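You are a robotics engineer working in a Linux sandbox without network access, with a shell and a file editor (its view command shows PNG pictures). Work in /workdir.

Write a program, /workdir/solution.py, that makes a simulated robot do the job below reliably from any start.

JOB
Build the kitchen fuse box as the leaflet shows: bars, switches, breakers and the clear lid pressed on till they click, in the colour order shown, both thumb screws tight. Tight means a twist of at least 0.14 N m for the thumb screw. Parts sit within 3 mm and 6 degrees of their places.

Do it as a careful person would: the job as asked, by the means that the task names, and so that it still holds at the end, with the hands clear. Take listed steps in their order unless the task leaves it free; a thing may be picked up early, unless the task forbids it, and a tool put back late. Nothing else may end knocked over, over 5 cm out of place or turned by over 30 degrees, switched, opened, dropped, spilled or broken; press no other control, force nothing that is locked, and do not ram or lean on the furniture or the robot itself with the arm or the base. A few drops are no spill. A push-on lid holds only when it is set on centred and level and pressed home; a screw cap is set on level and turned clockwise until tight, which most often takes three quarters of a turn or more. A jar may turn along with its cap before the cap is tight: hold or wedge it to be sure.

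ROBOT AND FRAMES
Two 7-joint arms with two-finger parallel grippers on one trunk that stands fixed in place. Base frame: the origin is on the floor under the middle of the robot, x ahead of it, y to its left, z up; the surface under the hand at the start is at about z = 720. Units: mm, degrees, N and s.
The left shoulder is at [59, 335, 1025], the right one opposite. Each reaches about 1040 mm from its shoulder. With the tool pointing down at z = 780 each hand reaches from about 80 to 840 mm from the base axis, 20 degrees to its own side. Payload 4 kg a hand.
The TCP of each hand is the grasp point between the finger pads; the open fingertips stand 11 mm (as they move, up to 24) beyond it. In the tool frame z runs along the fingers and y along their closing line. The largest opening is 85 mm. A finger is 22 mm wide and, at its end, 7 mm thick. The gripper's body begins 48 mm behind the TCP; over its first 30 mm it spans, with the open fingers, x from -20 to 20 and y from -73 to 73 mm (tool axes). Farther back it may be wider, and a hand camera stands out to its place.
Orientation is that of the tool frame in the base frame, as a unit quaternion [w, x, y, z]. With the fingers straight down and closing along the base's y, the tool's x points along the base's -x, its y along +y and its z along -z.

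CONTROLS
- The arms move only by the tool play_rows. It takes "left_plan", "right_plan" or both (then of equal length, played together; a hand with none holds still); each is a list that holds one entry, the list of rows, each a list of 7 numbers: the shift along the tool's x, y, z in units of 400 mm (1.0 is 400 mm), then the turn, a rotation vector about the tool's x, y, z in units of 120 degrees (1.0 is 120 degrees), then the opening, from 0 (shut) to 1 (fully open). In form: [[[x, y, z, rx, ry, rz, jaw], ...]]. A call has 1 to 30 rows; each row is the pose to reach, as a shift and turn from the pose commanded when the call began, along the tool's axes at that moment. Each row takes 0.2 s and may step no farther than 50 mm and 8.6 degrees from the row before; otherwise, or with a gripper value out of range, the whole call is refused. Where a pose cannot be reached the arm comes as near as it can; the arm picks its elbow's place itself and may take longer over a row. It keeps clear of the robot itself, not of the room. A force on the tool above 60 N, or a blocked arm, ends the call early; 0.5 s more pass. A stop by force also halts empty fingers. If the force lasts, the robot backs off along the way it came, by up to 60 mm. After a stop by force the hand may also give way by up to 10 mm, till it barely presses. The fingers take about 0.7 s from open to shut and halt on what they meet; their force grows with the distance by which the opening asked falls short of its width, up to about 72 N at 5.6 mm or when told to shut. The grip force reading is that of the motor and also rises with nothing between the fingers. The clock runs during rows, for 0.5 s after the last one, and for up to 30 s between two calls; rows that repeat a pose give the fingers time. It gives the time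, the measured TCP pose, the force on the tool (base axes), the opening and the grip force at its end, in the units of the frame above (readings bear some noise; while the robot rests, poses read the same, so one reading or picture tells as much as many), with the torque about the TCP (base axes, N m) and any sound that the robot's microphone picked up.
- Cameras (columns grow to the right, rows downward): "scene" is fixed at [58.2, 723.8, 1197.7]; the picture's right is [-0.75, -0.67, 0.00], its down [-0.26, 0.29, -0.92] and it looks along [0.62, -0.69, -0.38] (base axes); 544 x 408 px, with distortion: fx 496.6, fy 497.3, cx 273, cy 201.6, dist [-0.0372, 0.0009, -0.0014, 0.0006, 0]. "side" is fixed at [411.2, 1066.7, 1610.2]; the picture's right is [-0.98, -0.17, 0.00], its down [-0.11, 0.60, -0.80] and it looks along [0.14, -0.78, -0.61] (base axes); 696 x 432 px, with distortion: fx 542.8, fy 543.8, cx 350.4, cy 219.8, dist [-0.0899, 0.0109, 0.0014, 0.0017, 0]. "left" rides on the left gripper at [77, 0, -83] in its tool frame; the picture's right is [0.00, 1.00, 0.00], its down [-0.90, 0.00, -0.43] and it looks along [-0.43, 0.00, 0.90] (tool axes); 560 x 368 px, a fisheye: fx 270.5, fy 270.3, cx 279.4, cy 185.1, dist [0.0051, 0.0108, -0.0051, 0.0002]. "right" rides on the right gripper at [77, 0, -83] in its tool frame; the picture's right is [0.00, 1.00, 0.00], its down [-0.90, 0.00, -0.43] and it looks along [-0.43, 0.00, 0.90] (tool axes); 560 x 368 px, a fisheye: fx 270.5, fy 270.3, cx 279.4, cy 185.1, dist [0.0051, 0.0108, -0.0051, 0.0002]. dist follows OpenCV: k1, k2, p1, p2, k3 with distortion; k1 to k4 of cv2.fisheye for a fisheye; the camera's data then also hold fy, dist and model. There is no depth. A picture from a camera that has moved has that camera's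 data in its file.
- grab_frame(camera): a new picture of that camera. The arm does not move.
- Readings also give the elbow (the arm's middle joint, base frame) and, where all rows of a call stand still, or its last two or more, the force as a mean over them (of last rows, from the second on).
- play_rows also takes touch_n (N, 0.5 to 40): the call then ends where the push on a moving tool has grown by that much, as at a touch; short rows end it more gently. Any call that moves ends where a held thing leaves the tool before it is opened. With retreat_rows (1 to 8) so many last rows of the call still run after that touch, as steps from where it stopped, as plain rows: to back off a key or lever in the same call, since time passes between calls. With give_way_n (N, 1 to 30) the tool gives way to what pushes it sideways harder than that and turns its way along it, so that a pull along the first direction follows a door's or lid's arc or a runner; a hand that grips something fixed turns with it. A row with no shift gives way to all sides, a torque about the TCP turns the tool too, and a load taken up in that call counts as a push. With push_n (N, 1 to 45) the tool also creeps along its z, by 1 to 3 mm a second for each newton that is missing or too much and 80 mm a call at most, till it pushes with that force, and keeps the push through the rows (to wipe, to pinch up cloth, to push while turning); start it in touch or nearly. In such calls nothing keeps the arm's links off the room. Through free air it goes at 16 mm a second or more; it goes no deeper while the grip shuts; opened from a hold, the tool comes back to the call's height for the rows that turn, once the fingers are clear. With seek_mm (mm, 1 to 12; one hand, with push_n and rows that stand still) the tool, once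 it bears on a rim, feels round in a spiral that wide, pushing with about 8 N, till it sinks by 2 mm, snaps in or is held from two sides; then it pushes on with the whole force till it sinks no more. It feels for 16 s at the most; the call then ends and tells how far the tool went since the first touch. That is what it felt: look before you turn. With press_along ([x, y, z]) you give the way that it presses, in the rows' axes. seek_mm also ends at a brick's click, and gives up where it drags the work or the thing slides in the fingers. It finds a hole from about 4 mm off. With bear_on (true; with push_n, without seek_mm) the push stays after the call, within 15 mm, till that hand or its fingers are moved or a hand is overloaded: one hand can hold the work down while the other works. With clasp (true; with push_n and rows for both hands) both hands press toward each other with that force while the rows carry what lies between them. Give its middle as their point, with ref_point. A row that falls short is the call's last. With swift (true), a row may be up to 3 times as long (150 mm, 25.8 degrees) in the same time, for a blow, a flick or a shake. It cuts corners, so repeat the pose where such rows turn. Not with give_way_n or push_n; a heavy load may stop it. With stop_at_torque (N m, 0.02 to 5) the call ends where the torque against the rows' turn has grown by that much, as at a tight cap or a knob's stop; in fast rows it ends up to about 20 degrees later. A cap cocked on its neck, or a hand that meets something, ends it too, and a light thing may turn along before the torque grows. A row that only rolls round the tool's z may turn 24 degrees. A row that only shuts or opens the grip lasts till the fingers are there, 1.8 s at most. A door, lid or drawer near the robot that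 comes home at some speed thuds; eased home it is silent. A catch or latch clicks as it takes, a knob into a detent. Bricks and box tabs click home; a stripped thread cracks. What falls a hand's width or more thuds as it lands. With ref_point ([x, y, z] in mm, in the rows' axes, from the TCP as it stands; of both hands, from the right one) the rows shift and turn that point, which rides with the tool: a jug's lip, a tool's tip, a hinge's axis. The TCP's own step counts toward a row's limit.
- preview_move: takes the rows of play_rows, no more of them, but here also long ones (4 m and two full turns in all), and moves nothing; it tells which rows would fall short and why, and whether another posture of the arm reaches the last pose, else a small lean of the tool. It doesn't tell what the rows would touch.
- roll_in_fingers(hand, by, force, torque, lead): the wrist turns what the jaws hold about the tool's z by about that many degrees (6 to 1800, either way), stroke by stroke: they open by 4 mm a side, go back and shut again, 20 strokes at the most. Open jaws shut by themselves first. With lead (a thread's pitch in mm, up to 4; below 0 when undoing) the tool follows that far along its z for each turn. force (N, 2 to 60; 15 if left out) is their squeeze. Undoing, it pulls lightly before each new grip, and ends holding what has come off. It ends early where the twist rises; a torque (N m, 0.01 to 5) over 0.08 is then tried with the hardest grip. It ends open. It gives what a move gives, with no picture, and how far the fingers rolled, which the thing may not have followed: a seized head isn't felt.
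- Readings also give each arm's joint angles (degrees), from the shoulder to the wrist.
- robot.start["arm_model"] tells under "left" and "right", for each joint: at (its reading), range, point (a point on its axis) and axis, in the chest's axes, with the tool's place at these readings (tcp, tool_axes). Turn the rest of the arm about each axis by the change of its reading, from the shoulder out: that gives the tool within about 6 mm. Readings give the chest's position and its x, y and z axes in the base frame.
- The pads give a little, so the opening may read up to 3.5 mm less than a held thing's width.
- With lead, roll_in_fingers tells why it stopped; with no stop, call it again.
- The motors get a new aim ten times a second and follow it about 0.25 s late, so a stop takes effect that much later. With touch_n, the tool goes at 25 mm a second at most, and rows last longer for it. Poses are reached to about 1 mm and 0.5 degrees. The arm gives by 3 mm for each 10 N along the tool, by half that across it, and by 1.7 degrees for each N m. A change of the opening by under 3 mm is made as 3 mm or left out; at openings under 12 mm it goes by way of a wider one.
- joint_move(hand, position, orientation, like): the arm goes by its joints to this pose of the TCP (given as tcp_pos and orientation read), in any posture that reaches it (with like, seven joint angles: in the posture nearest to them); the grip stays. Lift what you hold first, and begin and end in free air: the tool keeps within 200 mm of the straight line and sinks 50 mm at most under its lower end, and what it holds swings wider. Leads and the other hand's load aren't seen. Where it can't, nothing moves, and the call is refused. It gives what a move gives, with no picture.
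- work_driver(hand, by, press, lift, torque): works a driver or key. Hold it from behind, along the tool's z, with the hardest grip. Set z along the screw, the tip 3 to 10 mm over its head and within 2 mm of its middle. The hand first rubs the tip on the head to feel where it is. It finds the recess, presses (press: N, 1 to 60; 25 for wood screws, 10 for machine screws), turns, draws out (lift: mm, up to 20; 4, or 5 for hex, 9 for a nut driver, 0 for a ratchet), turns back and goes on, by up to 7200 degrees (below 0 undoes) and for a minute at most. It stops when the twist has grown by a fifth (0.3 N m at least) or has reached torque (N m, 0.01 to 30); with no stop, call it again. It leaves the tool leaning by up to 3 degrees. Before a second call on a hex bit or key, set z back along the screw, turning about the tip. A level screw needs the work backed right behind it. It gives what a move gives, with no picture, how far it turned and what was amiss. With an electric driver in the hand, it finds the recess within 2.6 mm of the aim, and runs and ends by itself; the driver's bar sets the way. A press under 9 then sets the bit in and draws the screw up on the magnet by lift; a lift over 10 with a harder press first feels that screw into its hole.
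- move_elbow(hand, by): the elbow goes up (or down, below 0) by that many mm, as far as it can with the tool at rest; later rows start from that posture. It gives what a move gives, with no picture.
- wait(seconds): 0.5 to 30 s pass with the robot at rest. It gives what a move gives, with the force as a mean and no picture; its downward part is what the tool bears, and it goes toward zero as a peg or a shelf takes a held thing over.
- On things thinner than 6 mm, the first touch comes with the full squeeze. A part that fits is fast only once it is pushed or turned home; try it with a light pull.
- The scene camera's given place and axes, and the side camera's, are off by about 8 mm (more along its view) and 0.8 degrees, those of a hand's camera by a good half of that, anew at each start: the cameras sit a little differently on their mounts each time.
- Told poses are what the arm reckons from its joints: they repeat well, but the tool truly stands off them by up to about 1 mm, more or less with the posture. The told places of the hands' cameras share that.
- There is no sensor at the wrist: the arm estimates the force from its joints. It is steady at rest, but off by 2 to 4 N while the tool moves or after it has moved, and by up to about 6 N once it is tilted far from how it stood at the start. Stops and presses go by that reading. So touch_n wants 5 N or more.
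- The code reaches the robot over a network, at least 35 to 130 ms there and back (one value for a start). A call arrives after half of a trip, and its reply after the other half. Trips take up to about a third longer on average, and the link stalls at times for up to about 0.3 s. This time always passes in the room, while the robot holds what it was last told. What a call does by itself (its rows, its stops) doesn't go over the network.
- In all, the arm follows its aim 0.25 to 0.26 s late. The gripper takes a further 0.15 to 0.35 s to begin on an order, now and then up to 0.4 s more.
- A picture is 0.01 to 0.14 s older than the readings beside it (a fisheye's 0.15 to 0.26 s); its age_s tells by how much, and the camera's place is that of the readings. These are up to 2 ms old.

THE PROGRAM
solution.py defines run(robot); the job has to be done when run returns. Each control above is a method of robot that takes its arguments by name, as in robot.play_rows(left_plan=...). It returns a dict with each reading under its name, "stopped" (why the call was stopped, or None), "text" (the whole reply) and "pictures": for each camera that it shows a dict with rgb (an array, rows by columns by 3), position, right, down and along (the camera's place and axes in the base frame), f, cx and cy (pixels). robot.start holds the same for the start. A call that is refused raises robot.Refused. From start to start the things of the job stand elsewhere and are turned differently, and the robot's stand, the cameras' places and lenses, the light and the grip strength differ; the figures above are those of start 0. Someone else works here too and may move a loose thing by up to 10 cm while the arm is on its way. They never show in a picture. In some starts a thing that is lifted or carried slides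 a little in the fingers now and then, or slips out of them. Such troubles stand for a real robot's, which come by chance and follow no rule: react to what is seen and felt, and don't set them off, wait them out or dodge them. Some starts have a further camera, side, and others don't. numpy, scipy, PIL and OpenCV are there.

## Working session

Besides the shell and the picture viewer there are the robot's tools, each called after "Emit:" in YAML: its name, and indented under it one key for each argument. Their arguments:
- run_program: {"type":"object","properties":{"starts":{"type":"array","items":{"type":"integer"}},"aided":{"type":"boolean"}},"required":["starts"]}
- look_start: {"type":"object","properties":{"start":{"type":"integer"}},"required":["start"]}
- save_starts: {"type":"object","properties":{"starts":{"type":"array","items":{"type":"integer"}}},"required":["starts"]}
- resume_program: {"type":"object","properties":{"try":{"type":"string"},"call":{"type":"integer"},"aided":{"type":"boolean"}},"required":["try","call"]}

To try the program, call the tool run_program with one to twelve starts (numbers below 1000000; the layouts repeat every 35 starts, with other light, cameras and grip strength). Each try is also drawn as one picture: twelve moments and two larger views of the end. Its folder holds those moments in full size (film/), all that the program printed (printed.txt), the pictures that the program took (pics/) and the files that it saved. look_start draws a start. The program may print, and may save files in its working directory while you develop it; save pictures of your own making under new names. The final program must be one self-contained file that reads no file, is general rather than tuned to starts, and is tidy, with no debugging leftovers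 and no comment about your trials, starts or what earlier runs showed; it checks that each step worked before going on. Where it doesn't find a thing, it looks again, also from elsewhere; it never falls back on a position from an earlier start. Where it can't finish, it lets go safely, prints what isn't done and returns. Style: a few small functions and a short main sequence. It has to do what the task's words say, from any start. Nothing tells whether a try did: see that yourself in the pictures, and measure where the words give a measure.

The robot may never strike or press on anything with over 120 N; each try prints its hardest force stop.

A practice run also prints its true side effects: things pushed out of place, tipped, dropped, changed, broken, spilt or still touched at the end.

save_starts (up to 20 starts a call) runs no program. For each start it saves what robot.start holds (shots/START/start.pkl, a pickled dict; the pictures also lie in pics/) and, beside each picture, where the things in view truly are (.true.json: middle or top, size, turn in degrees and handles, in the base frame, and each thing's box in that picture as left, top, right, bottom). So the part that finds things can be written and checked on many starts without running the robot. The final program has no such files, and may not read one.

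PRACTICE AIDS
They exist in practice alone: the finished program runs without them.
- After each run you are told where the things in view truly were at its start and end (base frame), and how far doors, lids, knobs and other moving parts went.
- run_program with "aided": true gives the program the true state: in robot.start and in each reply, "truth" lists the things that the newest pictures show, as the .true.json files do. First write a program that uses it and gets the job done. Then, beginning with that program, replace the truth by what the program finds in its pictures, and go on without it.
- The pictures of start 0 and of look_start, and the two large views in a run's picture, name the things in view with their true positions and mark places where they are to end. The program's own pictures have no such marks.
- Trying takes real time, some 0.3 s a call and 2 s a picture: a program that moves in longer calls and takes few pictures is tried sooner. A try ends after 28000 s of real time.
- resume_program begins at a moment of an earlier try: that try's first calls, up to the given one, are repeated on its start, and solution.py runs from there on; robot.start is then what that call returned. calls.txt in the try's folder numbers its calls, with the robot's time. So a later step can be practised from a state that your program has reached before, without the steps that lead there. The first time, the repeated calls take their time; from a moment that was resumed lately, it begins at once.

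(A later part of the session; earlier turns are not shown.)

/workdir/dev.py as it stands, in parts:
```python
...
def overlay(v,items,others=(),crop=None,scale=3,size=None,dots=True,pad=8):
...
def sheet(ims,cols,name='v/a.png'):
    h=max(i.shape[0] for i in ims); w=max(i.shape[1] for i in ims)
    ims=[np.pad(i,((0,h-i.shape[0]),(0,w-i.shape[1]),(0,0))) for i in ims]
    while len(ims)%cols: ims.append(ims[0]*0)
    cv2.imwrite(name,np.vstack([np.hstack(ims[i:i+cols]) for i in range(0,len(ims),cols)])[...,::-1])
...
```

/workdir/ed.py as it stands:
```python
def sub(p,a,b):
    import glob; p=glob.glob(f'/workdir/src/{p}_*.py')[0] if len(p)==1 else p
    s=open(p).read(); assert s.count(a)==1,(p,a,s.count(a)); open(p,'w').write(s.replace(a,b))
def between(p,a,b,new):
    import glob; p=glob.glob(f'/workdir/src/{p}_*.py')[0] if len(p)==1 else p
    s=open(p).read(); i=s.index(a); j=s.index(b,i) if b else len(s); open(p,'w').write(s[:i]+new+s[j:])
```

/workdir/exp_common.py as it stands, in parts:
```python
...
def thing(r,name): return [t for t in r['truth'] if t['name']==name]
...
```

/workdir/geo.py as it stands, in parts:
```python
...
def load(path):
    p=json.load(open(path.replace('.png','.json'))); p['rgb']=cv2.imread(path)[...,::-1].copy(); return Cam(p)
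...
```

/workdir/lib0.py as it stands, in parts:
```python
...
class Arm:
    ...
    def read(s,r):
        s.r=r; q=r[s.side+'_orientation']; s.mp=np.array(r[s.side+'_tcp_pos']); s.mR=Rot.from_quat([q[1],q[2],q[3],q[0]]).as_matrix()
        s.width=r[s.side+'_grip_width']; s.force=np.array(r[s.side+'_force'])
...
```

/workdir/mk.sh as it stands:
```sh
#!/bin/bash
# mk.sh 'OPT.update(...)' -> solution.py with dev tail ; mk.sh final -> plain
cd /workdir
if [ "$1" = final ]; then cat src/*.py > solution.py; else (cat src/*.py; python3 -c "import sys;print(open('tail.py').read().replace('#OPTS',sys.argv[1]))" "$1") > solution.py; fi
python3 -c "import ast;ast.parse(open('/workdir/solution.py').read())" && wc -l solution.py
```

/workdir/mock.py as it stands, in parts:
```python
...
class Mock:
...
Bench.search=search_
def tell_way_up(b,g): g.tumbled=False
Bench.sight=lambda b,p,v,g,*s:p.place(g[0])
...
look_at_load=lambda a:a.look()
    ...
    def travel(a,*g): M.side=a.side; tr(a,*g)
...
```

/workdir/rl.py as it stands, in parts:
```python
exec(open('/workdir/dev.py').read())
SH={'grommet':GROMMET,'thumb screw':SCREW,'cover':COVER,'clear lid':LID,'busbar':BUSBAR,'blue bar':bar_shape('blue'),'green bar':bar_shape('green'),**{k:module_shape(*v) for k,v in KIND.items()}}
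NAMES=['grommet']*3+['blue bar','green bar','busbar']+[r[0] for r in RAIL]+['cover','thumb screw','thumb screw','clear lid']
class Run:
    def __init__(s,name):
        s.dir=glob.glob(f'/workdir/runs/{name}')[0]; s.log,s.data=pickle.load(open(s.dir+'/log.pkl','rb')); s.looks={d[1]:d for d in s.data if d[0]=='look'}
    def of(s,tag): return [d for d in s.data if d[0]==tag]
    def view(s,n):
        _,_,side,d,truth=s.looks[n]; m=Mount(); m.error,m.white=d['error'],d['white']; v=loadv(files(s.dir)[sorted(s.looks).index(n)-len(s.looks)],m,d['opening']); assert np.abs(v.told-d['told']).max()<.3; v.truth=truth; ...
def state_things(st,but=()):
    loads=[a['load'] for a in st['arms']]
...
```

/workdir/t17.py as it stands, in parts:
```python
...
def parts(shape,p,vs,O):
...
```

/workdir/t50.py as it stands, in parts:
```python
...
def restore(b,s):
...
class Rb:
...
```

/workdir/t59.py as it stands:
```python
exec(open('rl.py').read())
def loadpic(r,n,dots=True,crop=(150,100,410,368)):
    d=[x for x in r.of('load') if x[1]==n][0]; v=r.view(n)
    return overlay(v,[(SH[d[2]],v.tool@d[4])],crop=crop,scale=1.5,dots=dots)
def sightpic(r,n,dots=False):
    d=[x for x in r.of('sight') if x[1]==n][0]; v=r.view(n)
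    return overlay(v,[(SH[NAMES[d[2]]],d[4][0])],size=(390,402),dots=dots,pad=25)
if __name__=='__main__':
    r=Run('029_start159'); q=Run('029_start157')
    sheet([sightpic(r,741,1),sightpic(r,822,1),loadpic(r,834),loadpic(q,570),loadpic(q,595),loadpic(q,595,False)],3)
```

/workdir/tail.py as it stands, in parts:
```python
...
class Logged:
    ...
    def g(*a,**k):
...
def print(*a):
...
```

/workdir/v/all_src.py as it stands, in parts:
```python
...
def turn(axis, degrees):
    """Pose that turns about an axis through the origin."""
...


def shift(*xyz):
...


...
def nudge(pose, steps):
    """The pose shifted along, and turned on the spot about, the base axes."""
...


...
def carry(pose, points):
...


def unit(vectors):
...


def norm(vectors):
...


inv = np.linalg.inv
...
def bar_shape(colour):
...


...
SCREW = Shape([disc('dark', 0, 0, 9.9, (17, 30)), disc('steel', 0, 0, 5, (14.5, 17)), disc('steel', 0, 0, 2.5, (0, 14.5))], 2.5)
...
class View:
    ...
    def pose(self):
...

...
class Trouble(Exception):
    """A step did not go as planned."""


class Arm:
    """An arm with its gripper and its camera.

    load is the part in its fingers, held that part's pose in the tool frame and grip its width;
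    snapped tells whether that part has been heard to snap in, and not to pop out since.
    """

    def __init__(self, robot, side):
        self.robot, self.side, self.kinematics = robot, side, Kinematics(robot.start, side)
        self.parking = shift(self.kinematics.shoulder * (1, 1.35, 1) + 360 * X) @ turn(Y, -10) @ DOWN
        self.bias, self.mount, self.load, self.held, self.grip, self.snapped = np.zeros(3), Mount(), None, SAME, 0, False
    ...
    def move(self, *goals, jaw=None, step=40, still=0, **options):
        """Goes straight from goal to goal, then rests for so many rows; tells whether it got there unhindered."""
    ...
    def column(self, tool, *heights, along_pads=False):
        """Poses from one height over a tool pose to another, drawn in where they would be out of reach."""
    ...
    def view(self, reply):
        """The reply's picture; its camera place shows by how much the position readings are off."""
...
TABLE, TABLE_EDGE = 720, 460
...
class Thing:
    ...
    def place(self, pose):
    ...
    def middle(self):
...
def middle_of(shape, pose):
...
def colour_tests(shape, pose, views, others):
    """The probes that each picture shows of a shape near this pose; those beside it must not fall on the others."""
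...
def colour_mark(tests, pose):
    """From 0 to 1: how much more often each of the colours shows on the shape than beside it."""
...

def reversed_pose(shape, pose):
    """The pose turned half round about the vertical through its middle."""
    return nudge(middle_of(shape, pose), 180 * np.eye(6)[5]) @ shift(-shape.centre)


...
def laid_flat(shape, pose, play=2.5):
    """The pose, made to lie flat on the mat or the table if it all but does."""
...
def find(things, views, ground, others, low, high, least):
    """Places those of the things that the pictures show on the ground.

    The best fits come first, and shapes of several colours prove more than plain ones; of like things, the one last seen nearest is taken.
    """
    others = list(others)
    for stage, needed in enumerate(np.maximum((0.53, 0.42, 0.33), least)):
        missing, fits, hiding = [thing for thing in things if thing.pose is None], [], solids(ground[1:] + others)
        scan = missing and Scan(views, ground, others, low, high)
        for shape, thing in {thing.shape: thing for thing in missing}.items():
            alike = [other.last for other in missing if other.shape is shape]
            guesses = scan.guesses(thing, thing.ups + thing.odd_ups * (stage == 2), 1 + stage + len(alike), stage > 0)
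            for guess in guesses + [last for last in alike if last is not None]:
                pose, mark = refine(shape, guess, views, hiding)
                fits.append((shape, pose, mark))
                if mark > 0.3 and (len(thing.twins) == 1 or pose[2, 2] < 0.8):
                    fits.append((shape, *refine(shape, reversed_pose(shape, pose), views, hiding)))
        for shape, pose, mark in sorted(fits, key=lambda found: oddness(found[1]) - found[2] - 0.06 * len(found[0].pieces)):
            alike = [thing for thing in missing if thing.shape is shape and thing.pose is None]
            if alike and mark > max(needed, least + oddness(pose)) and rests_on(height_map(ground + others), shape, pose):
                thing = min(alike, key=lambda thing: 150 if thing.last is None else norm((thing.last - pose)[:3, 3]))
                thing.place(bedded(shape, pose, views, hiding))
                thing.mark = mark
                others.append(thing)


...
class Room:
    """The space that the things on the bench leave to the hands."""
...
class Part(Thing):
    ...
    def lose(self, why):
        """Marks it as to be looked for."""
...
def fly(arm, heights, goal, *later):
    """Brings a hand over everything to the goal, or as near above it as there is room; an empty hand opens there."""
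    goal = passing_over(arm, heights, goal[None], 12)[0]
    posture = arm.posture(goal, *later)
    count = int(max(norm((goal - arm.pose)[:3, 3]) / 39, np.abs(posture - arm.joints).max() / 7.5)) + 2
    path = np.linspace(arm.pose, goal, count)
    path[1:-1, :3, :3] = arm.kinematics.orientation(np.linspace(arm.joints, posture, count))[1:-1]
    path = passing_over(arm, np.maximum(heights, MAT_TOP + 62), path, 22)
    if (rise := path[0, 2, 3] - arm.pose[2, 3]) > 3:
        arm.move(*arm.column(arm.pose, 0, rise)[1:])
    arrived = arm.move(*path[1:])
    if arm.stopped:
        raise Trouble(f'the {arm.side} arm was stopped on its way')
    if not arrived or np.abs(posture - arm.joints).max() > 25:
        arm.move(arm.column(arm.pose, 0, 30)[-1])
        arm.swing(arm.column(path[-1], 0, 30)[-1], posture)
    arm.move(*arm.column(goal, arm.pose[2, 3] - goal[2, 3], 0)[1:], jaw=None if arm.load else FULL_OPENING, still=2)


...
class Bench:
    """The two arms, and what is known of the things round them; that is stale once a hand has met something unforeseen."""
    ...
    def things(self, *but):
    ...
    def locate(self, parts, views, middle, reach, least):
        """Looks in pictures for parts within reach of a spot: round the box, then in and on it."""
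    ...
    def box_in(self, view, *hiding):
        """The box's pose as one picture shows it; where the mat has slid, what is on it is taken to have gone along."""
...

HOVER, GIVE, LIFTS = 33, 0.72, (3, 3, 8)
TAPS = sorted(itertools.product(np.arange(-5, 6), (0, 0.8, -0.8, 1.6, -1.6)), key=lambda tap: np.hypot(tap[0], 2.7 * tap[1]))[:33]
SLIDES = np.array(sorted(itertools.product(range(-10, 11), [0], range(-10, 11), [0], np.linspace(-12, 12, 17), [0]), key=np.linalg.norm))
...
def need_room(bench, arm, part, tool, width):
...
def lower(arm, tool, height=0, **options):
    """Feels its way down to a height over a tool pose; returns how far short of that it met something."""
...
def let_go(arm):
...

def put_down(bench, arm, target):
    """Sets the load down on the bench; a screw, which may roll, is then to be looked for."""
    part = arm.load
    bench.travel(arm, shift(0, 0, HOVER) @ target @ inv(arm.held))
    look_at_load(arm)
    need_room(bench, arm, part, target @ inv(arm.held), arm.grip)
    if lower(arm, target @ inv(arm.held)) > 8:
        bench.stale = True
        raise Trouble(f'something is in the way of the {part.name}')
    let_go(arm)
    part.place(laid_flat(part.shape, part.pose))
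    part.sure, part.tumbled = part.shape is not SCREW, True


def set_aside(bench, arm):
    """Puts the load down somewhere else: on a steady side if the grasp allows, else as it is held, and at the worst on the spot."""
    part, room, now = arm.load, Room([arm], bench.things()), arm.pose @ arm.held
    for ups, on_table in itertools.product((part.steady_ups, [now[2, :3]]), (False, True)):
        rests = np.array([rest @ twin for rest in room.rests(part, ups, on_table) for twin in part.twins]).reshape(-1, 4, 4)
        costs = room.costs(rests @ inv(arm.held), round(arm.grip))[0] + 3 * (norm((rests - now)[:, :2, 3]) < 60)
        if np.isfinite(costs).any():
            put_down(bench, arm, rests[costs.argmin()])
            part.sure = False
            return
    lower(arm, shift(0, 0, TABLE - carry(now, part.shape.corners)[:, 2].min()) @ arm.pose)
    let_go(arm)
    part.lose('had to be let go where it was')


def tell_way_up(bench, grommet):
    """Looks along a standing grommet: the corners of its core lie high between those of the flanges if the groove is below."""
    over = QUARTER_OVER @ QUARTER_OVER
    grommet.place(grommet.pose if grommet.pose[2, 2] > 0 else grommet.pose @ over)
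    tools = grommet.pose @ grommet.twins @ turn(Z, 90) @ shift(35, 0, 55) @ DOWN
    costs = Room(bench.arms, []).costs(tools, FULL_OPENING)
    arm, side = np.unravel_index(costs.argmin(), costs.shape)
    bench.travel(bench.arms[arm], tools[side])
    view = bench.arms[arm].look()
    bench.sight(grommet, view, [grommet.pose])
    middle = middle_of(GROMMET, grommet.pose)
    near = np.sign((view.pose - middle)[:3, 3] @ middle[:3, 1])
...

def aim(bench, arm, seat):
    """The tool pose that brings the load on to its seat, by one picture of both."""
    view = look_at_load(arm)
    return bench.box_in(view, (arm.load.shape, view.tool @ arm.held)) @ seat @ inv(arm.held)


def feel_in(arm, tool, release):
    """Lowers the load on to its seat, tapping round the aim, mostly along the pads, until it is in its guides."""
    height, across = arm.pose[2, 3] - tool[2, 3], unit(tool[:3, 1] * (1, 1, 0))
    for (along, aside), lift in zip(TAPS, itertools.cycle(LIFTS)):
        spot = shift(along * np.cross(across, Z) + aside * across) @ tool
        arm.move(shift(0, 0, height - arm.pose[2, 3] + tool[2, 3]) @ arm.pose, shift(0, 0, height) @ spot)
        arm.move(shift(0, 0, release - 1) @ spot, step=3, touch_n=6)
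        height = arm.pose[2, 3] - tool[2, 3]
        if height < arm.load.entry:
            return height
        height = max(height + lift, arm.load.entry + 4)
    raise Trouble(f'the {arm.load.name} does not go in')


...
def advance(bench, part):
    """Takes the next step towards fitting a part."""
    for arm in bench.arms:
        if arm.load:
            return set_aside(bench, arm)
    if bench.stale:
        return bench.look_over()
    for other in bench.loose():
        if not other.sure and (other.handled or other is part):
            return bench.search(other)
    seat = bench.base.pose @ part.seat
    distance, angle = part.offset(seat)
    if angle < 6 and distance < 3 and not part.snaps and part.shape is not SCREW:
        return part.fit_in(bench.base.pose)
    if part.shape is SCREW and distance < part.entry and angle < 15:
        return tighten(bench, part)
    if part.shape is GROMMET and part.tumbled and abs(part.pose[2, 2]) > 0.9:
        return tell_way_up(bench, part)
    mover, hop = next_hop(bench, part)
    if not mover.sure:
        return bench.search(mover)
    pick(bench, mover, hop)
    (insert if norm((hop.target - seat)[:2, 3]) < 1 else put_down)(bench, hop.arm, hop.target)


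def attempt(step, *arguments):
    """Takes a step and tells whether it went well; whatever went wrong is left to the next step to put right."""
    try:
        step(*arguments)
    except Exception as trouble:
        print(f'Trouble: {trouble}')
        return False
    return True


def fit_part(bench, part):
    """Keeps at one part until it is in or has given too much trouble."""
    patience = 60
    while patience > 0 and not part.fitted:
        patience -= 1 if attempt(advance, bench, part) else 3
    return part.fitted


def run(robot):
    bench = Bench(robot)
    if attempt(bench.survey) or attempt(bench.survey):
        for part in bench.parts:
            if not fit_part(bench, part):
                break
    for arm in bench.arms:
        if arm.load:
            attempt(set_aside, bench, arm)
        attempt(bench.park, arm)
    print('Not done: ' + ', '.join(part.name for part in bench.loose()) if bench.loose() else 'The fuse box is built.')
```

```bash
cd /workdir && sed -n 170,176p runs/029_start144/dev.txt | cut -c1-200; cat > t68.py <<'E'
exec(open('t50.py').read().split("if __name__")[0])
r=Run('029_start144'); d=[x for x in r.of('search') if x[1]==497][0]
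rb=Rb(0); rb.start.update(pickle.load(open(r.dir+'/start.pkl','rb'))); b=Bench(rb); restore(b,d[3]); p=b.parts[d[2]]
views=[r.view(n) for n in sorted(r.looks) if 497<n<=509]; print(len(views))
last=p.pose; spot=p.middle; p.pose=None
_r=refine
def refine(s,g,v,o):
    q,m=_r(s,g,v,o); print(middle_of(s,g)[:3,3].round(),g[2,:3].round(1),g[:2,2].round(1),'->',middle_of(s,q)[:3,3].round(),q[2,:3].round(1),q[:2,2].round(1),round(m,2)); return q,m
b.locate([p],views,spot[:2],90,.5); print(p.pose.round(2)); print(last.round(2))
sheet([overlay(v,[(p.shape,q)],size=(390,300),pad=25) for q in (last,p.pose) for v in views],3)
E
OMP_NUM_THREADS=1 python3 t68.py | cut -c1-200
```

```text
[497 t891 r1217] search earth leakage switch [ 522.1 -397.   749.9] up[ 0.  1. -0.] yaw41
[509 t912 r1238]   found [ 523.3 -396.5  749.9] up[-0.  1. -0.] yaw137 0.52 
[509 t912 r1238] HOP earth leakage switch [ 523.3 -396.5  749.9] up[-0.  1. -0.] yaw137 left w45 lean 45>45 cost 6.5 to [706.7 -36.3 776.1] up [0. 0. 1.]
[515 t933 r1252]    . joint  [ 505.5 -362.6  886.8] F [-1.9  2.8 -1. ] M [-0.61, -0.14, -0.1] 
[517 t934 r1254]   sight earth leakage switch [ 0.  -0.   1.1 -0.1 -0.1  0.3] [0.33, 0.28] 
[525 t953 r1276]    . joint  [706.2 -21.7 955.8] F [-4.9  0.7 -3.3] M [-0.47, -0.34, 0.16] 
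[527 t954 r1279]   load [-0.9  0.   0.9 -0.1 -0.1  0.1] 0.37 w45.2 g[-0.7 -0.   0.7] 
3
[ 543. -394.  771.] [0. 0. 1.] [0. 0.] -> [ 530. -394.  770.] [0.1 0.  1. ] [0.1 0. ] 0.16
[ 495. -409.  758.] [0. 0. 1.] [0. 0.] -> [ 501. -406.  764.] [ 0.1 -0.   1. ] [-0.  -0.1] 0.12
[ 504. -352.  758.] [0. 0. 1.] [0. 0.] -> [ 505. -360.  751.] [0.1 0.1 1. ] [ 0.1 -0. ] 0.0
[ 507. -403.  738.] [0. 1. 0.] [-0.6  0.8] -> [ 509. -404.  750.] [-0.   1.   0.1] [-0.6  0.8] 0.25
[ 591. -403.  750.] [0. 1. 0.] [ 0.2 -1. ] -> [ 598. -402.  751.] [ 0.1  1.  -0.1] [ 0.2 -1. ] 0.12
[ 531. -397.  750.] [0. 1. 0.] [-0.6  0.8] -> [ 523. -396.  751.] [-0.  1. -0.] [-0.5  0.9] 0.52
[ 523. -396.  751.] [-0.  1. -0.] [ 0.5 -0.9] -> [ 528. -406.  751.] [-0.  1. -0.] [ 0.4 -0.9] 0.17
[ 537. -391.  750.] [ 0. -1.  0.] [-0.4  0.9] -> [ 537. -393.  751.] [-0.  -1.   0.1] [-0.4  0.9] 0.19
[ 528. -349.  750.] [ 0. -1.  0.] [-1.   0.1] -> [ 528. -360.  750.] [ 0.1 -1.   0. ] [-1.   0.1] 0.0
[ 510. -424.  738.] [ 0. -1.  0.] [ 0.2 -1. ] -> [ 515. -420.  747.] [ 0. -1.  0.] [ 0.2 -1. ] 0.17
[ 522. -397.  750.] [ 0.  1. -0.] [-0.5  0.9] -> [ 523. -396.  751.] [-0.  1. -0.] [-0.5  0.9] 0.52
[ 523. -396.  751.] [-0.  1. -0.] [ 0.5 -0.9] -> [ 527. -410.  759.] [ 0.   1.  -0.2] [ 0.4 -0.9] 0.17
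[ 543. -394.  771.] [0. 0. 1.] [0. 0.] -> [ 530. -394.  770.] [0.1 0.  1. ] [0.1 0. ] 0.16
[ 543. -394.  750.] [0. 1. 0.] [0.2 1. ] -> [ 531. -393.  750.] [0. 1. 0.] [0.2 1. ] 0.2
[ 543. -394.  750.] [ 0. -1.  0.] [-0.2 -1. ] -> [ 532. -400.  745.] [ 0. -1.  0.] [-0.2 -1. ] 0.16
[ 495. -409.  758.] [0. 0. 1.] [0. 0.] -> [ 501. -406.  764.] [ 0.1 -0.   1. ] [-0.  -0.1] 0.12
[ 495. -409.  738.] [0. 1. 0.] [ 1.  -0.1] -> [ 524. -406.  752.] [ 0.   1.  -0.1] [ 1. -0.] 0.16
[ 495. -409.  738.] [ 0. -1.  0.] [-1.   0.1] -> [ 511. -404.  750.] [-0.  -1.   0.1] [-1.   0.1] 0.17
[ 507. -352.  758.] [0. 0. 1.] [0. 0.] -> [ 507. -352.  762.] [-0. -0.  1.] [-0.  0.] 0.0
[ 507. -352.  738.] [0. 1. 0.] [0.9 0.5] -> [ 520. -375.  733.] [ 0.  1. -0.] [0.9 0.3] 0.0
[ 507. -352.  738.] [ 0. -1.  0.] [-0.9 -0.5] -> [ 507. -355.  731.] [ 0.1 -1.   0. ] [-0.9 -0.5] 0.0
[ 504. -352.  738.] [0. 1. 0.] [1.  0.3] -> [ 524. -372.  728.] [-0.  1. -0.] [1.  0.3] 0.1
[ 504. -352.  738.] [ 0. -1.  0.] [-1.  -0.3] -> [ 516. -349.  738.] [ 0.1 -0.9  0.4] [-0.9 -0.2] 0.0
[ 507. -403.  758.] [0. 0. 1.] [0. 0.] -> [ 522. -400.  771.] [-0.1 -0.   1. ] [-0.1 -0.1] 0.12
[ 507. -403.  738.] [0. 1. 0.] [-0.6  0.8] -> [ 509. -404.  750.] [-0.   1.   0.1] [-0.6  0.8] 0.25
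[ 507. -403.  738.] [ 0. -1.  0.] [ 0.6 -0.8] -> [ 513. -413.  750.] [ 0.1 -1.  -0.1] [ 0.5 -0.9] 0.15
[ 591. -403.  771.] [0. 0. 1.] [0. 0.] -> [ 584. -402.  766.] [-0. -0.  1.] [0. 0.] 0.0
[ 591. -403.  750.] [0. 1. 0.] [ 0.2 -1. ] -> [ 598. -402.  751.] [ 0.1  1.  -0.1] [ 0.2 -1. ] 0.12
[ 591. -403.  750.] [ 0. -1.  0.] [-0.2  1. ] -> [ 552. -394.  743.] [ 0.  -1.   0.1] [0.1 1. ] 0.14
[ 513. -463.  758.] [0. 0. 1.] [0. 0.] -> [ 524. -452.  760.] [0.2 0.1 1. ] [-0.2  0.2] 0.0
[ 513. -463.  738.] [0. 1. 0.] [-0.9 -0.5] -> [ 518. -433.  734.] [0. 1. 0.] [-0.9 -0.5] 0.09
[ 513. -463.  738.] [ 0. -1.  0.] [0.9 0.5] -> [ 524. -455.  735.] [-0.1 -1.  -0. ] [0.9 0.4] 0.0
[ 531. -397.  771.] [0. 0. 1.] [0. 0.] -> [ 526. -400.  771.] [-0. -0.  1.] [ 0. -0.] 0.14
[ 531. -397.  750.] [0. 1. 0.] [-0.6  0.8] -> [ 523. -396.  751.] [-0.  1. -0.] [-0.5  0.9] 0.52
[ 523. -396.  751.] [-0.  1. -0.] [ 0.5 -0.9] -> [ 528. -406.  751.] [-0.  1. -0.] [ 0.4 -0.9] 0.17
[ 531. -397.  750.] [ 0. -1.  0.] [ 0.6 -0.8] -> [ 536. -413.  752.] [-0. -1. -0.] [ 0.6 -0.8] 0.19
[ 480. -313.  758.] [0. 0. 1.] [0. 0.] -> [ 480. -312.  755.] [ 0. -0.  1.] [-0.  0.] 0.0
[ 480. -313.  738.] [0. 1. 0.] [ 0. -1.] -> [ 462. -316.  749.] [0.1 1.  0.1] [ 0. -1.] 0.0
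[ 480. -313.  738.] [ 0. -1.  0.] [0. 1.] -> [ 471. -304.  745.] [ 0.1 -1.   0. ] [0. 1.] 0.0
[ 537. -391.  771.] [0. 0. 1.] [0. 0.] -> [ 530. -393.  774.] [0.  0.1 1. ] [ 0.  -0.1] 0.13
[ 537. -391.  750.] [0. 1. 0.] [ 0.4 -0.9] -> [ 542. -397.  748.] [-0.1  1.   0. ] [ 0.4 -0.9] 0.17
[ 537. -391.  750.] [ 0. -1.  0.] [-0.4  0.9] -> [ 537. -393.  751.] [-0.  -1.   0.1] [-0.4  0.9] 0.19
[ 528. -349.  771.] [0. 0. 1.] [0. 0.] -> [ 531. -354.  770.] [0.1 0.  1. ] [ 0.  -0.1] 0.0
[ 528. -349.  750.] [0. 1. 0.] [ 1.  -0.1] -> [ 531. -396.  754.] [ 0.2  1.  -0.1] [ 1.  -0.1] 0.19
[ 528. -349.  750.] [ 0. -1.  0.] [-1.   0.1] -> [ 528. -360.  750.] [ 0.1 -1.   0. ] [-1.   0.1] 0.0
[ 522. -325.  771.] [0. 0. 1.] [0. 0.] -> [ 522. -325.  769.] [ 0.  -0.2  1. ] [-0.  -0.2] 0.0
[ 522. -325.  750.] [0. 1. 0.] [0.6 0.8] -> [ 524. -324.  745.] [ 0.  1. -0.] [0.6 0.8] 0.0
[ 522. -325.  750.] [ 0. -1.  0.] [-0.6 -0.8] -> [ 522. -322.  751.] [ 0.1 -1.  -0. ] [-0.6 -0.8] 0.0
[ 540. -391.  750.] [0. 1. 0.] [ 0.2 -1. ] -> [ 528. -413.  752.] [-0.1  1.  -0.1] [ 0.1 -1. ] 0.18
[ 510. -424.  758.] [0. 0. 1.] [0. 0.] -> [ 531. -418.  763.] [-0.   0.1  1. ] [-0.  0.] 0.14
[ 510. -424.  738.] [0. 1. 0.] [-0.2  1. ] -> [ 516. -414.  741.] [ 0.2  1.  -0.1] [-0.3  1. ] 0.19
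[ 510. -424.  738.] [ 0. -1.  0.] [ 0.2 -1. ] -> [ 515. -420.  747.] [ 0. -1.  0.] [ 0.2 -1. ] 0.17
[ 522. -397.  750.] [ 0.  1. -0.] [-0.5  0.9] -> [ 523. -396.  751.] [-0.  1. -0.] [-0.5  0.9] 0.52
[ 523. -396.  751.] [-0.  1. -0.] [ 0.5 -0.9] -> [ 527. -410.  759.] [ 0.   1.  -0.2] [ 0.4 -0.9] 0.17
[[  -0.9   -0.    -0.5  540.6]
 [  -0.5    0.     0.9 -430.6]
 [  -0.     1.    -0.   749.9]
 [   0.     0.     0.     1. ]]
[[  -0.9    0.    -0.5  539.5]
 [  -0.5    0.     0.9 -431.1]
 [   0.     1.    -0.   749.9]
 [   0.     0.     0.     1. ]]
```

```bash
cd /workdir && python3 - <<'E'
from ed import *
sub('f','''def reversed_pose(shape, pose):
    """The pose turned half round about the vertical through its middle."""
    return nudge(middle_of(shape, pose), 180 * np.eye(6)[5]) @ shift(-shape.centre)
''','''def reversed_pose(shape, pose, axis=Z):
    """The pose turned half round about an axis through its middle."""
    return nudge(middle_of(shape, pose), np.r_[0, 0, 0, 180 * axis]) @ shift(-shape.centre)
''')
sub('f','''                if mark > 0.3 and (len(thing.twins) == 1 or pose[2, 2] < 0.8):
                    fits.append((shape, *refine(shape, reversed_pose(shape, pose), views, hiding)))
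''','''                axes = [Z] * (pose[2, 2] < 0.8) + [pose[:3, 2]] * (len(thing.twins) == 1) if mark > 0.3 else []
                fits += [(shape, *refine(shape, reversed_pose(shape, pose, axis), views, hiding)) for axis in axes]
''')
E
python3 - <<'E'
s=open('/workdir/t68.py').read().replace("q,m=_r(s,g,v,o); print(","q,m=_r(s,g,v,o); m>.3 and print(")
open('/workdir/t68.py','w').write(s)
E
OMP_NUM_THREADS=1 python3 t68.py | cut -c1-200
```

```text
3
[ 531. -397.  750.] [0. 1. 0.] [-0.6  0.8] -> [ 523. -396.  751.] [-0.  1. -0.] [-0.5  0.9] 0.52Traceback (most recent call last):
  File "/workdir/t68.py", line 9, in <module>
    b.locate([p],views,spot[:2],90,.5); print(p.pose.round(2)); print(last.round(2))
    ~~~~~~~~^^^^^^^^^^^^^^^^^^^^^^^^^^
  File "all_src", line 1366, in locate
  File "all_src", line 911, in find
TypeError: can't multiply sequence by non-int of type 'numpy.bool'
```

```bash
cd /workdir && python3 - <<'E'
from ed import *
sub('f','''                axes = [Z] * (pose[2, 2] < 0.8) + [pose[:3, 2]] * (len(thing.twins) == 1) if mark > 0.3 else []
                fits += [(shape, *refine(shape, reversed_pose(shape, pose, axis), views, hiding)) for axis in axes]
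''','''                for axis, mistakable in ((Z, pose[2, 2] < 0.8), (pose[:3, 2], len(thing.twins) == 1)):
                    if mistakable and mark > 0.3:
                        fits.append((shape, *refine(shape, reversed_pose(shape, pose, axis), views, hiding)))
''')
E
OMP_NUM_THREADS=1 python3 t68.py | cut -c1-200
```

```text
3
[ 531. -397.  750.] [0. 1. 0.] [-0.6  0.8] -> [ 523. -396.  751.] [-0.  1. -0.] [-0.5  0.9] 0.52
[ 523. -396.  751.] [ 0. -1. -0.] [-0.5  0.9] -> [ 523. -396.  751.] [-0. -1.  0.] [-0.5  0.9] 0.75
[ 522. -397.  750.] [ 0.  1. -0.] [-0.5  0.9] -> [ 523. -396.  751.] [-0.  1. -0.] [-0.5  0.9] 0.52
[ 523. -396.  751.] [ 0. -1. -0.] [-0.5  0.9] -> [ 523. -396.  751.] [-0. -1.  0.] [-0.5  0.9] 0.75
[[   0.9    0.    -0.5  540.6]
 [   0.5   -0.     0.9 -430.6]
 [  -0.    -1.    -0.   749.9]
 [   0.     0.     0.     1. ]]
[[  -0.9    0.    -0.5  539.5]
 [  -0.5    0.     0.9 -431.1]
 [   0.     1.    -0.   749.9]
 [   0.     0.     0.     1. ]]
```

```bash
cd /workdir && cat > t69.py <<'E'
exec(open('rl.py').read())
D=sum((pickle.load(open(f'v/slides{k}.pkl','rb')) for k in (0,1)),[]); D.sort(key=lambda d:d[:2])
W=(1,1,1,1,.5,1); size=norm(SLIDES*W)
H={'grommet':27,'thumb screw':11.7,'cover':8,'clear lid':8,'busbar':9,'blue bar':6.8,'green bar':6.8}
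for extra in (0,.03,.06):
  cnt=collections.Counter(); tot=collections.Counter(); ex=[]
  for run,call,name,m,g in D:
    h=H.get(name,7.3 if (run[-3:],call) in(('157',591),('157',595),('144',784)) else 4.8); k=name if name in H else 'module'
    s2=np.minimum(size,extra/.03+norm((SLIDES-np.r_[h*g,0,0,0])*W))
    a=(m-0.03*size).argmax(); b=(m-0.03*s2).argmax(); tot[k]+=1
    if norm((SLIDES[a]-SLIDES[b])*W)>2.5:
        cnt[k]+=1
        if k=='module': ex.append(f'{run[-3:]}/{call} {SLIDES[a,::2]}>{SLIDES[b,::2]}')
  print(extra,{k:f'{cnt[k]}/{tot[k]}' for k in tot}); print('  ',ex[:14])
E
OMP_NUM_THREADS=1 python3 t69.py | cut -c1-700; grep -A3 "^\[78[4-9]" runs/029_start144/dev.txt | cut -c1-150 | head -8;  grep "FITTED green br" -B6 runs/029_start144/dev.txt | cut -c1-150
```

```text
0 {'grommet': '0/195', 'blue bar': '9/91', 'green bar': '5/104', 'busbar': '0/56', 'module': '20/566', 'cover': '1/53', 'thumb screw': '12/148', 'clear lid': '1/58'}
   ['137/530 [1.  2.  1.5]>[-1.   4.   1.5]', '140/683 [0. 1. 0.]>[-2.  3.  0.]', '141/433 [ 0.   1.  -1.5]>[-2.  3.  0.]', '141/458 [0. 0. 0.]>[-3.  4.  0.]', '145/578 [0. 0. 0.]>[-2.  3.  0.]', '146/531 [0. 0. 0.]>[-2.  3.  0.]', '150/510 [0. 0. 0.]>[-2.  3.  0.]', '153/489 [0. 0. 0.]>[-3.  4.  0.]', '153/613 [-1.  1.  0.]>[-3.  4.  0.]', '155/547 [0. 0. 0.]>[-2.   3.   1.5]', '155/598 [0. 0. 0.]>[-3.  4.  0.]', '155/648 [-1.  1.  0.]>[-3.  4.  0.]', '155/652 [0. 0. 0.]>[-3.  4.  0.]', '144/784 [0.  1.  1.5]>[-4.  5.  0.]']
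0.03 {'grommet': '0/195', 'blue bar': '3/91', 'green bar': '3/104', 'busbar': '0/56', 'module': '6/566', 'cover': '0/53', 'thumb screw': '5/148', 'clear lid': '0/58'}
   ['137/530 [1.  2.  1.5]>[-1.   4.   1.5]', '153/489 [0. 0. 0.]>[-3.  4.  0.]', '155/598 [0. 0. 0.]>[-3.  4.  0.]', '155/648 [-1.  1.  0.]>[-3.  4.  0.]', '155/652 [0. 0. 0.]>[-3.  4.  0.]', '157/591 [1.  1.  1.5]>[-3.  7.  3.]']
0.06 {'grommet': '0/195', 'blue bar': '3/91', 'green bar': '0/104', 'busbar': '0/56', 'module': '1/566', 'cover': '0/53', 'thumb screw': '1/148', 'clear lid': '0/58'}
   ['157/591 [1.  1.  1.5]>[-3.  7.  3.]']
[784 t1349 r1811]   load [ 0.4 -0.1  1.9 -0.1  2.   0.1] 0.34 w44.8 g[-0.5  0.   0.9] 
[786 t1352 r1816]    . play_ touch8 [ 600.  -346.5  815.8] F [ 0.1  0.5 -0.4] M [0.06, 0.09, 0.22] stopped in row 7 (right hand): touch
[786 t1352 r1816]   lower short 6.0
[788 t1355 r1819] search green breaker [ 600.6 -347.8  776.2] up[0. 0. 1.] yaw90
[792 t1365 r1827]    . joint  [ 585.7 -373.2  879.7] F [ 1.4  1.3 -2.4] M [0.0, 0.12, 0.03] 
[802 t1385 r1844]    . joint  [ 587.4 -323.4  872.6] F [-0.5  0.7 -1.7] M [-0.04, -0.14, -0.03] 
[804 t1387 r1847]   found [ 600.1 -350.2  770.3] up[-0.  0.  1.] yaw90 0.72 
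[816 t1405 r1868]   box [1.38, -0.71, 1.44, 0.08, -0.04, 0.22] [0.59, 0.62]
[820 t1411 r1876]   load [ 0.1  0.1 -0.1 -0.   0.  -0. ] 0.53 w44.8 g[-0.5  0.   0.9] 
[820 t1411 r1877]   box [1.46, -0.64, 1.79, 0.09, 0.04, 0.16] [0.56, 0.58]
[822 t1415 r1882]   in at [ 0.2  0.  -0.6 -0.1  0.   0.2] release -0.0
[823 t1417 r1886]    . play_ push_25 [707.6  84.2 813.5] F [-2.9 -0.6 25.1] M [-0.38, 0.57, 0.29] heard: snap
[824 t1418 r1888]   pressed [ 0.2 -1.3 -1.8  0.7 -0.1 -0. ] True
[829 t1424 r1894] FITTED green breaker
```

```bash
cd /workdir && python3 - <<'E'
from ed import *
sub('k','HOVER, GIVE, LIFTS = 33, 0.72, (3, 3, 8)','HOVER, GIVE, LIFTS, MOST_SAG = 33, 0.72, (3, 3, 8), 9')
between('k','def put_down(','def tell_way_up(','''def put_down(bench, arm, target):
    """Sets the load down on the bench, which it meets early if it has sagged; a screw, which may roll, is then to be looked for."""
    part = arm.load
    bench.travel(arm, shift(0, 0, HOVER) @ target @ inv(arm.held))
    look_at_load(arm)
    need_room(bench, arm, part, target @ inv(arm.held), arm.grip)
    early = lower(arm, target @ inv(arm.held))
    arm.held = inv(arm.pose) @ shift(0, 0, -np.clip(early, 0, MOST_SAG)) @ arm.pose @ arm.held
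    if early > MOST_SAG:
        bench.stale = True
        raise Trouble(f'something is in the way of the {part.name}')
    let_go(arm)
    part.place(laid_flat(part.shape, part.pose))
    part.sure, part.tumbled = part.shape is not SCREW and early < 3, True


def set_aside(bench, arm):
    """Puts the load down somewhere else: on a steady side if the grasp allows, else as it is held."""
    part, room, now = arm.load, Room([arm], bench.things()), arm.pose @ arm.held
    for ups, on_table in itertools.product((part.steady_ups, [now[2, :3]]), (False, True)):
        rests = np.array([rest @ twin for rest in room.rests(part, ups, on_table) for twin in part.twins]).reshape(-1, 4, 4)
        costs = room.costs(rests @ inv(arm.held), round(arm.grip))[0] + 3 * (norm((rests - now)[:, :2, 3]) < 60)
        if np.isfinite(costs).any():
            put_down(bench, arm, rests[costs.argmin()])
            part.sure = False
            return
    raise Trouble(f'there is no place for the {part.name}')


def empty_hand(bench, arm):
    """Sets the load aside or, at the worst, lowers it on to whatever is below it."""
    for _ in range(3):
        if arm.load:
            attempt(set_aside, bench, arm)
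    if part := arm.load:
        lower(arm, shift(0, 0, TABLE - carry(arm.pose @ arm.held, part.shape.corners)[:, 2].min()) @ arm.pose)
        let_go(arm)
        part.lose('had to be let go where it was')


''')
between('k','def aim(','def feel_in(','''def aim(bench, arm, seat):
    """The tool pose that brings the load on to its seat, by one picture of both, which has to show a module the right way round."""
    view, part = look_at_load(arm), arm.load
    if part.snaps and len(part.twins) == 1:
        poses = view.tool @ arm.held, view.tool @ arm.held @ turn(Z, 180)
        marks = [colour_mark(colour_tests(part.shape, pose, [view], []), pose) for pose in poses]
        if marks[1] > marks[0] + 0.1:
            arm.held = arm.held @ turn(Z, 180)
            raise Trouble(f'the {part.name} is held the wrong way round')
    return bench.box_in(view, (part.shape, view.tool @ arm.held)) @ seat @ inv(arm.held)


''')
sub('k','if height < arm.load.entry:','if height < arm.load.entry or arm.snapped:')
sub('j','''    if (rise := path[0, 2, 3] - arm.pose[2, 3]) > 3:
        arm.move(*arm.column(arm.pose, 0, rise)[1:])
    arrived = arm.move(*path[1:])
    if arm.stopped:
        raise Trouble(f'the {arm.side} arm was stopped on its way')
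''','''    rise = path[0, 2, 3] - arm.pose[2, 3]
    for leg in (arm.column(arm.pose, 0, rise), path) if rise > 3 else (path,):
        arrived = arm.move(*leg[1:])
        if arm.stopped:
            raise Trouble(f'the {arm.side} arm was stopped on its way')
''')
sub('l','return set_aside(bench, arm)','return empty_hand(bench, arm)')
between('l','def attempt(','def run(','''def fit_part(bench, part):
    """Keeps at one part until it is in or has given too much trouble; repeated trouble calls for a new look over the bench."""
    troubles = 0
    for _ in range(50):
        if not attempt(advance, bench, part):
            troubles += 1
            bench.stale |= troubles % 4 == 0
        if part.fitted or troubles > 18:
            break
    return part.fitted


''')
sub('l','''        if arm.load:
            attempt(set_aside, bench, arm)
''','''        attempt(empty_hand, bench, arm)
''')
sub('e','''    """A step did not go as planned."""

''','''    """A step did not go as planned."""


def attempt(step, *arguments):
    """Takes a step and tells whether it went well; whatever went wrong is left to the next step to put right."""
    try:
        step(*arguments)
    except Exception as trouble:
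        print(f'Trouble: {trouble}')
        return False
    return True

''')
E
grep -h "lower short" runs/02[89]_*/dev.txt | awk '{print int($NF)}' | sort -n | uniq -c | tr '\n' ';'; cat mock.py | head -50
```

```text
     30 1;      7 2;      3 3;      2 4;      1 5;      2 6;      1 7;      3 11;      1 12;exec(open('/workdir/dev.py').read())
class Refused(Exception): pass
class Mock:
    Refused=Refused
    def __init__(s,k):
        s.start=pickle.load(open(f'shots/{k}/start.pkl','rb')); s.r=dict(s.start); s.t=0; s.n=0; s.thing=0; s.kin={d:Kinematics(s.start,d) for d in('left','right')}; s.pose={}; s.swings=0; s.strokes=0
        for d in s.kin:
            T=shift(s.r[d+'_tcp_pos']); T[:3,:3]=Rotation.from_quat(np.roll(s.r[d+'_orientation'],-1)).as_matrix(); s.pose[d]=T
    def put(s,d,T,like=None):
        s.pose[d]=T; s.r[d+'_tcp_pos']=T[:3,3].tolist(); s.r[d+'_orientation']=np.roll(Rotation.from_matrix(T[:3,:3]).as_quat(),1).tolist()
        J=s.kin[d].postures(T)[0]; old=np.array(s.r[d+'_joint angles'] if like is None else like); j=J[np.abs(J-old).sum(1).argmin()]; s.r[d+'_joint angles']=j
        if like is None and np.abs(j-old).max()>90: print('   joint jump',old.round(),j.round())
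        if norm(s.kin[d].line(T))>736: print('   span',norm(s.kin[d].line(T)))
    def play_rows(s,**kw):
        d='left' if 'left_plan' in kw else 'right'; rows=np.array(kw[d+'_plan'][0]); s.n+=1; assert len(rows)<=30
        P=np.r_[[s.pose[d]],s.pose[d]@twist(rows[:,:6]*np.repeat([400,120],3))]; st=apart(P[1:],P[:-1])
        assert norm(st[:,:3]).max()<50 and norm(st[:,3:]).max()<8.6*(1+2*bool(kw.get('swift'))),st
        for T in P[1:]: s.put(d,T)
        w=max(rows[-1,6]*85,s.thing if d==s.side else 0); s.t+=.6+np.maximum(.2,norm(st[:,:3])/25*('touch_n' in kw)).sum()+.8*(len(rows)==1 and w!=s.r[d+'_grip_width']); s.r[d+'_grip_width']=w
        s.r['text']='heard: snap' if 'push_n' in kw else ''; s.r['stopped']=None
        if 'stop_at_torque' in kw:
            s.strokes+=1
            if s.strokes%28 in(0,23,24,25,26,27): s.put(d,P[1],s.r[d+'_joint angles']); s.r['stopped']='torque'
        return dict(s.r)
    side='left'
    def joint_move(s,hand,position,orientation,like):
        T=shift(position); T[:3,:3]=Rotation.from_quat(np.roll(orientation,-1)).as_matrix(); s.put(hand,T,like); s.t+=2.5; s.swings+=1; s.r['text']=''; return dict(s.r)
    def grab_frame(s,camera):
        p=dict(s.start['pictures'][camera]); C=s.pose[camera]@CAMERA; p.update(position=C[:3,3],right=C[:3,0],down=C[:3,1],along=C[:3,2]); s.pics=getattr(s,'pics',0)+1; return dict(pictures={camera:p})
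def survey_(b):
    box,poses=pickle.load(open(f'v/det{K}.pkl','rb')); box=shift(box[0,3],box[1,3],732); list(b.overview((0,0,0))); [list(b.peer(a,box[:3,3],270,CALIBRATION)) for a in b.arms[::-1]]; print('survey',M.t,M.swings)
    b.mat.place(box); b.base.place(box); b.scenery=[Thing('leaflet',LEAFLET,poses[-2]),Thing('s',SURROUNDINGS,box)]
    for p,pose in zip(b.parts,poses): p.place(laid_flat(p.shape,pose)); p.sure=pose[2,2]>.9
Bench.survey=survey_
def search_(b,p):
    arm=min(b.arms,key=lambda arm:norm(arm.kinematics.shoulder-p.middle)); list(b.peer(arm,p.middle,185,ALL_ROUND)); p.sure=True
Bench.search=search_
def tell_way_up(b,g): g.tumbled=False
Bench.sight=lambda b,p,v,g,*s:p.place(g[0])
Bench.box_in=lambda b,v,*h:b.base.pose
look_at_load=lambda a:a.look()
_pick=pick; _t=tighten
def pick(b,p,h): M.thing,M.side,M.fresh=h.grip.width,h.arm.side,False; print('  hop',p.name,h.arm.side,round(M.t),M.swings) if V else 0; _pick(b,p,h)
def tighten(b,p):
    M.fresh=True; M.thing=19.8; tr=b.travel
    def travel(a,*g): M.side=a.side; tr(a,*g)
    b.travel=travel; _t(b,p); del b.travel
V=len(sys.argv)==2
for K in map(int,sys.argv[1:]):
    M=Mock(K); t=time.time(); run(M); print(K,'sim',round(M.t),'calls',M.n,'pics',M.pics,'swings',M.swings,'cpu',round(time.time()-t),flush=True)
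```

```bash
cd /workdir && OMP_NUM_THREADS=1 timeout 500 python3 mock.py 0 2>&1 | tail -8
```

```text
  hop green breaker right 940 27
  hop blank module right 973 27
  hop cover left 1007 27
  hop thumb screw right 1041 27
  hop thumb screw left 1199 28
  hop clear lid left 1362 29
The fuse box is built.
0 sim 1407 calls 768 pics 109 swings 30 cpu 70
```

```bash
cd /workdir && cat > t70.py <<'E'
exec(open('t59.py').read().split('if __name__')[0])
ims=[]
for run in ('029_start142','029_start160'):
    r=Run(run)
    for k in (3,4,14):
        n=[d[1] for d in r.of('sight') if d[2]==k][0]; ims.append(sightpic(r,n))
sheet(ims,3)
E
OMP_NUM_THREADS=1 python3 t70.py
```

```text
(no output)
```

View /workdir/v/a.png

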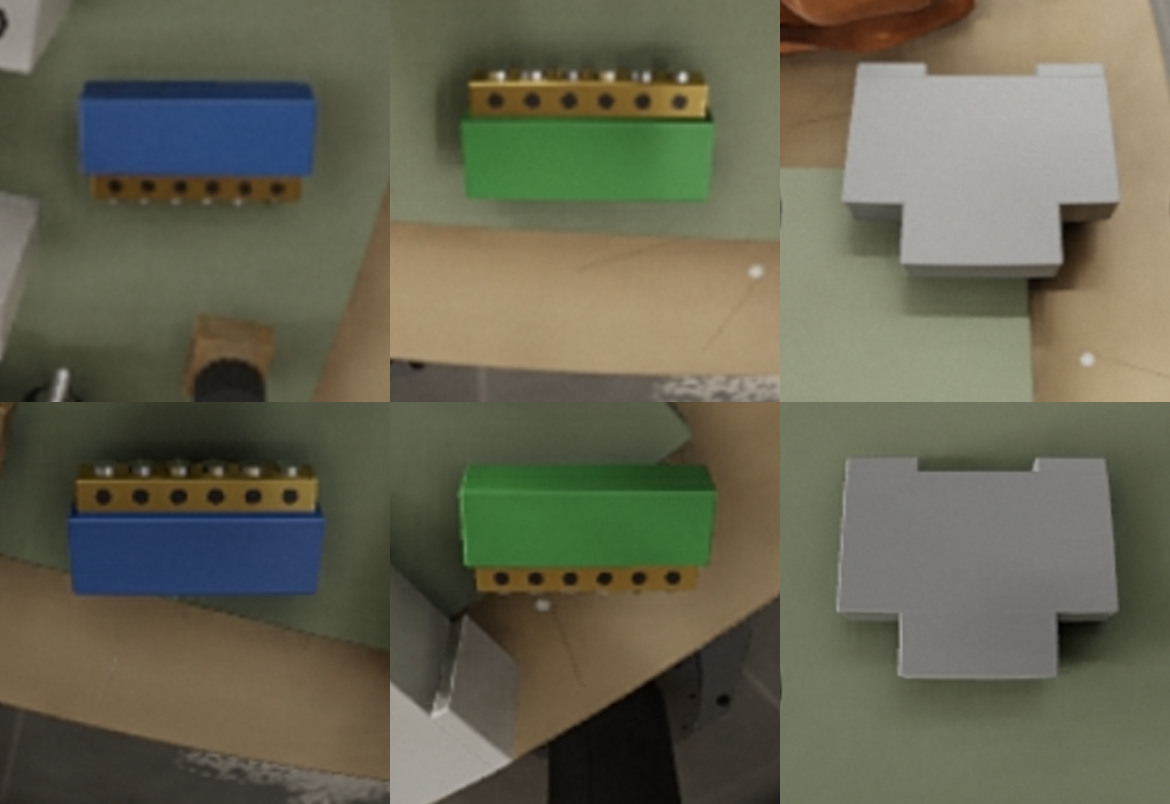

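```bash
cd /workdir && cat > t71.py <<'E'
exec(open('rl.py').read())
ims=[]
for d in sorted(glob.glob('runs/029_*')):
    r=Run(d.split('/')[1]); sts=[s for s in r.of('state') if s[2] in(5,6,7)]; box=sts[0][3]['box']; n0,n1=sts[0][1],sts[-1][1]+40
    for y,c in((42,'blue'),(-42,'green')):
        P=box@shift(56,y,3); q=carry(P,np.array([[-5,0,24.]]))[0]
        def merit(n):
            e=r.looks[n][3]['told']; w=e[:3,3]-q; return (-unit(w)[0])*(unit(-w)@e[:3,2]>.75)*(unit(w)[2]>.45)/norm(w)
        n=max((n for n in r.looks if n0<n<n1),key=merit)
        ims.append(overlay(r.view(n),[(bar_shape(c),P)],size=(195,130),dots=False,pad=4))
sheet(ims,6)
E
OMP_NUM_THREADS=1 python3 t71.py
```

```text
(no output)
```

View /workdir/v/a.png

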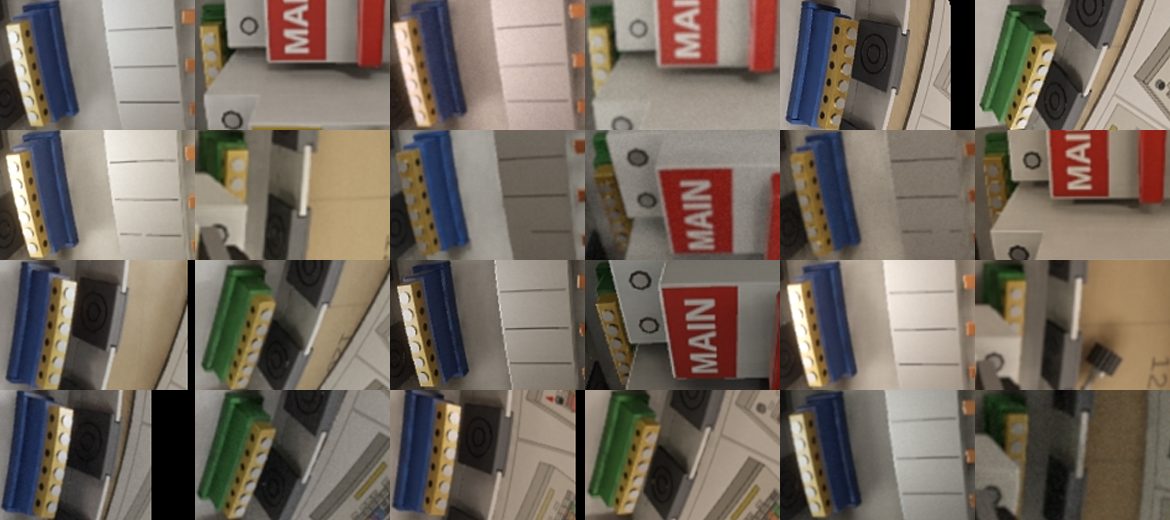

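```bash
cd /workdir && ./mk.sh "pass"
```

```text
1877 solution.py
```

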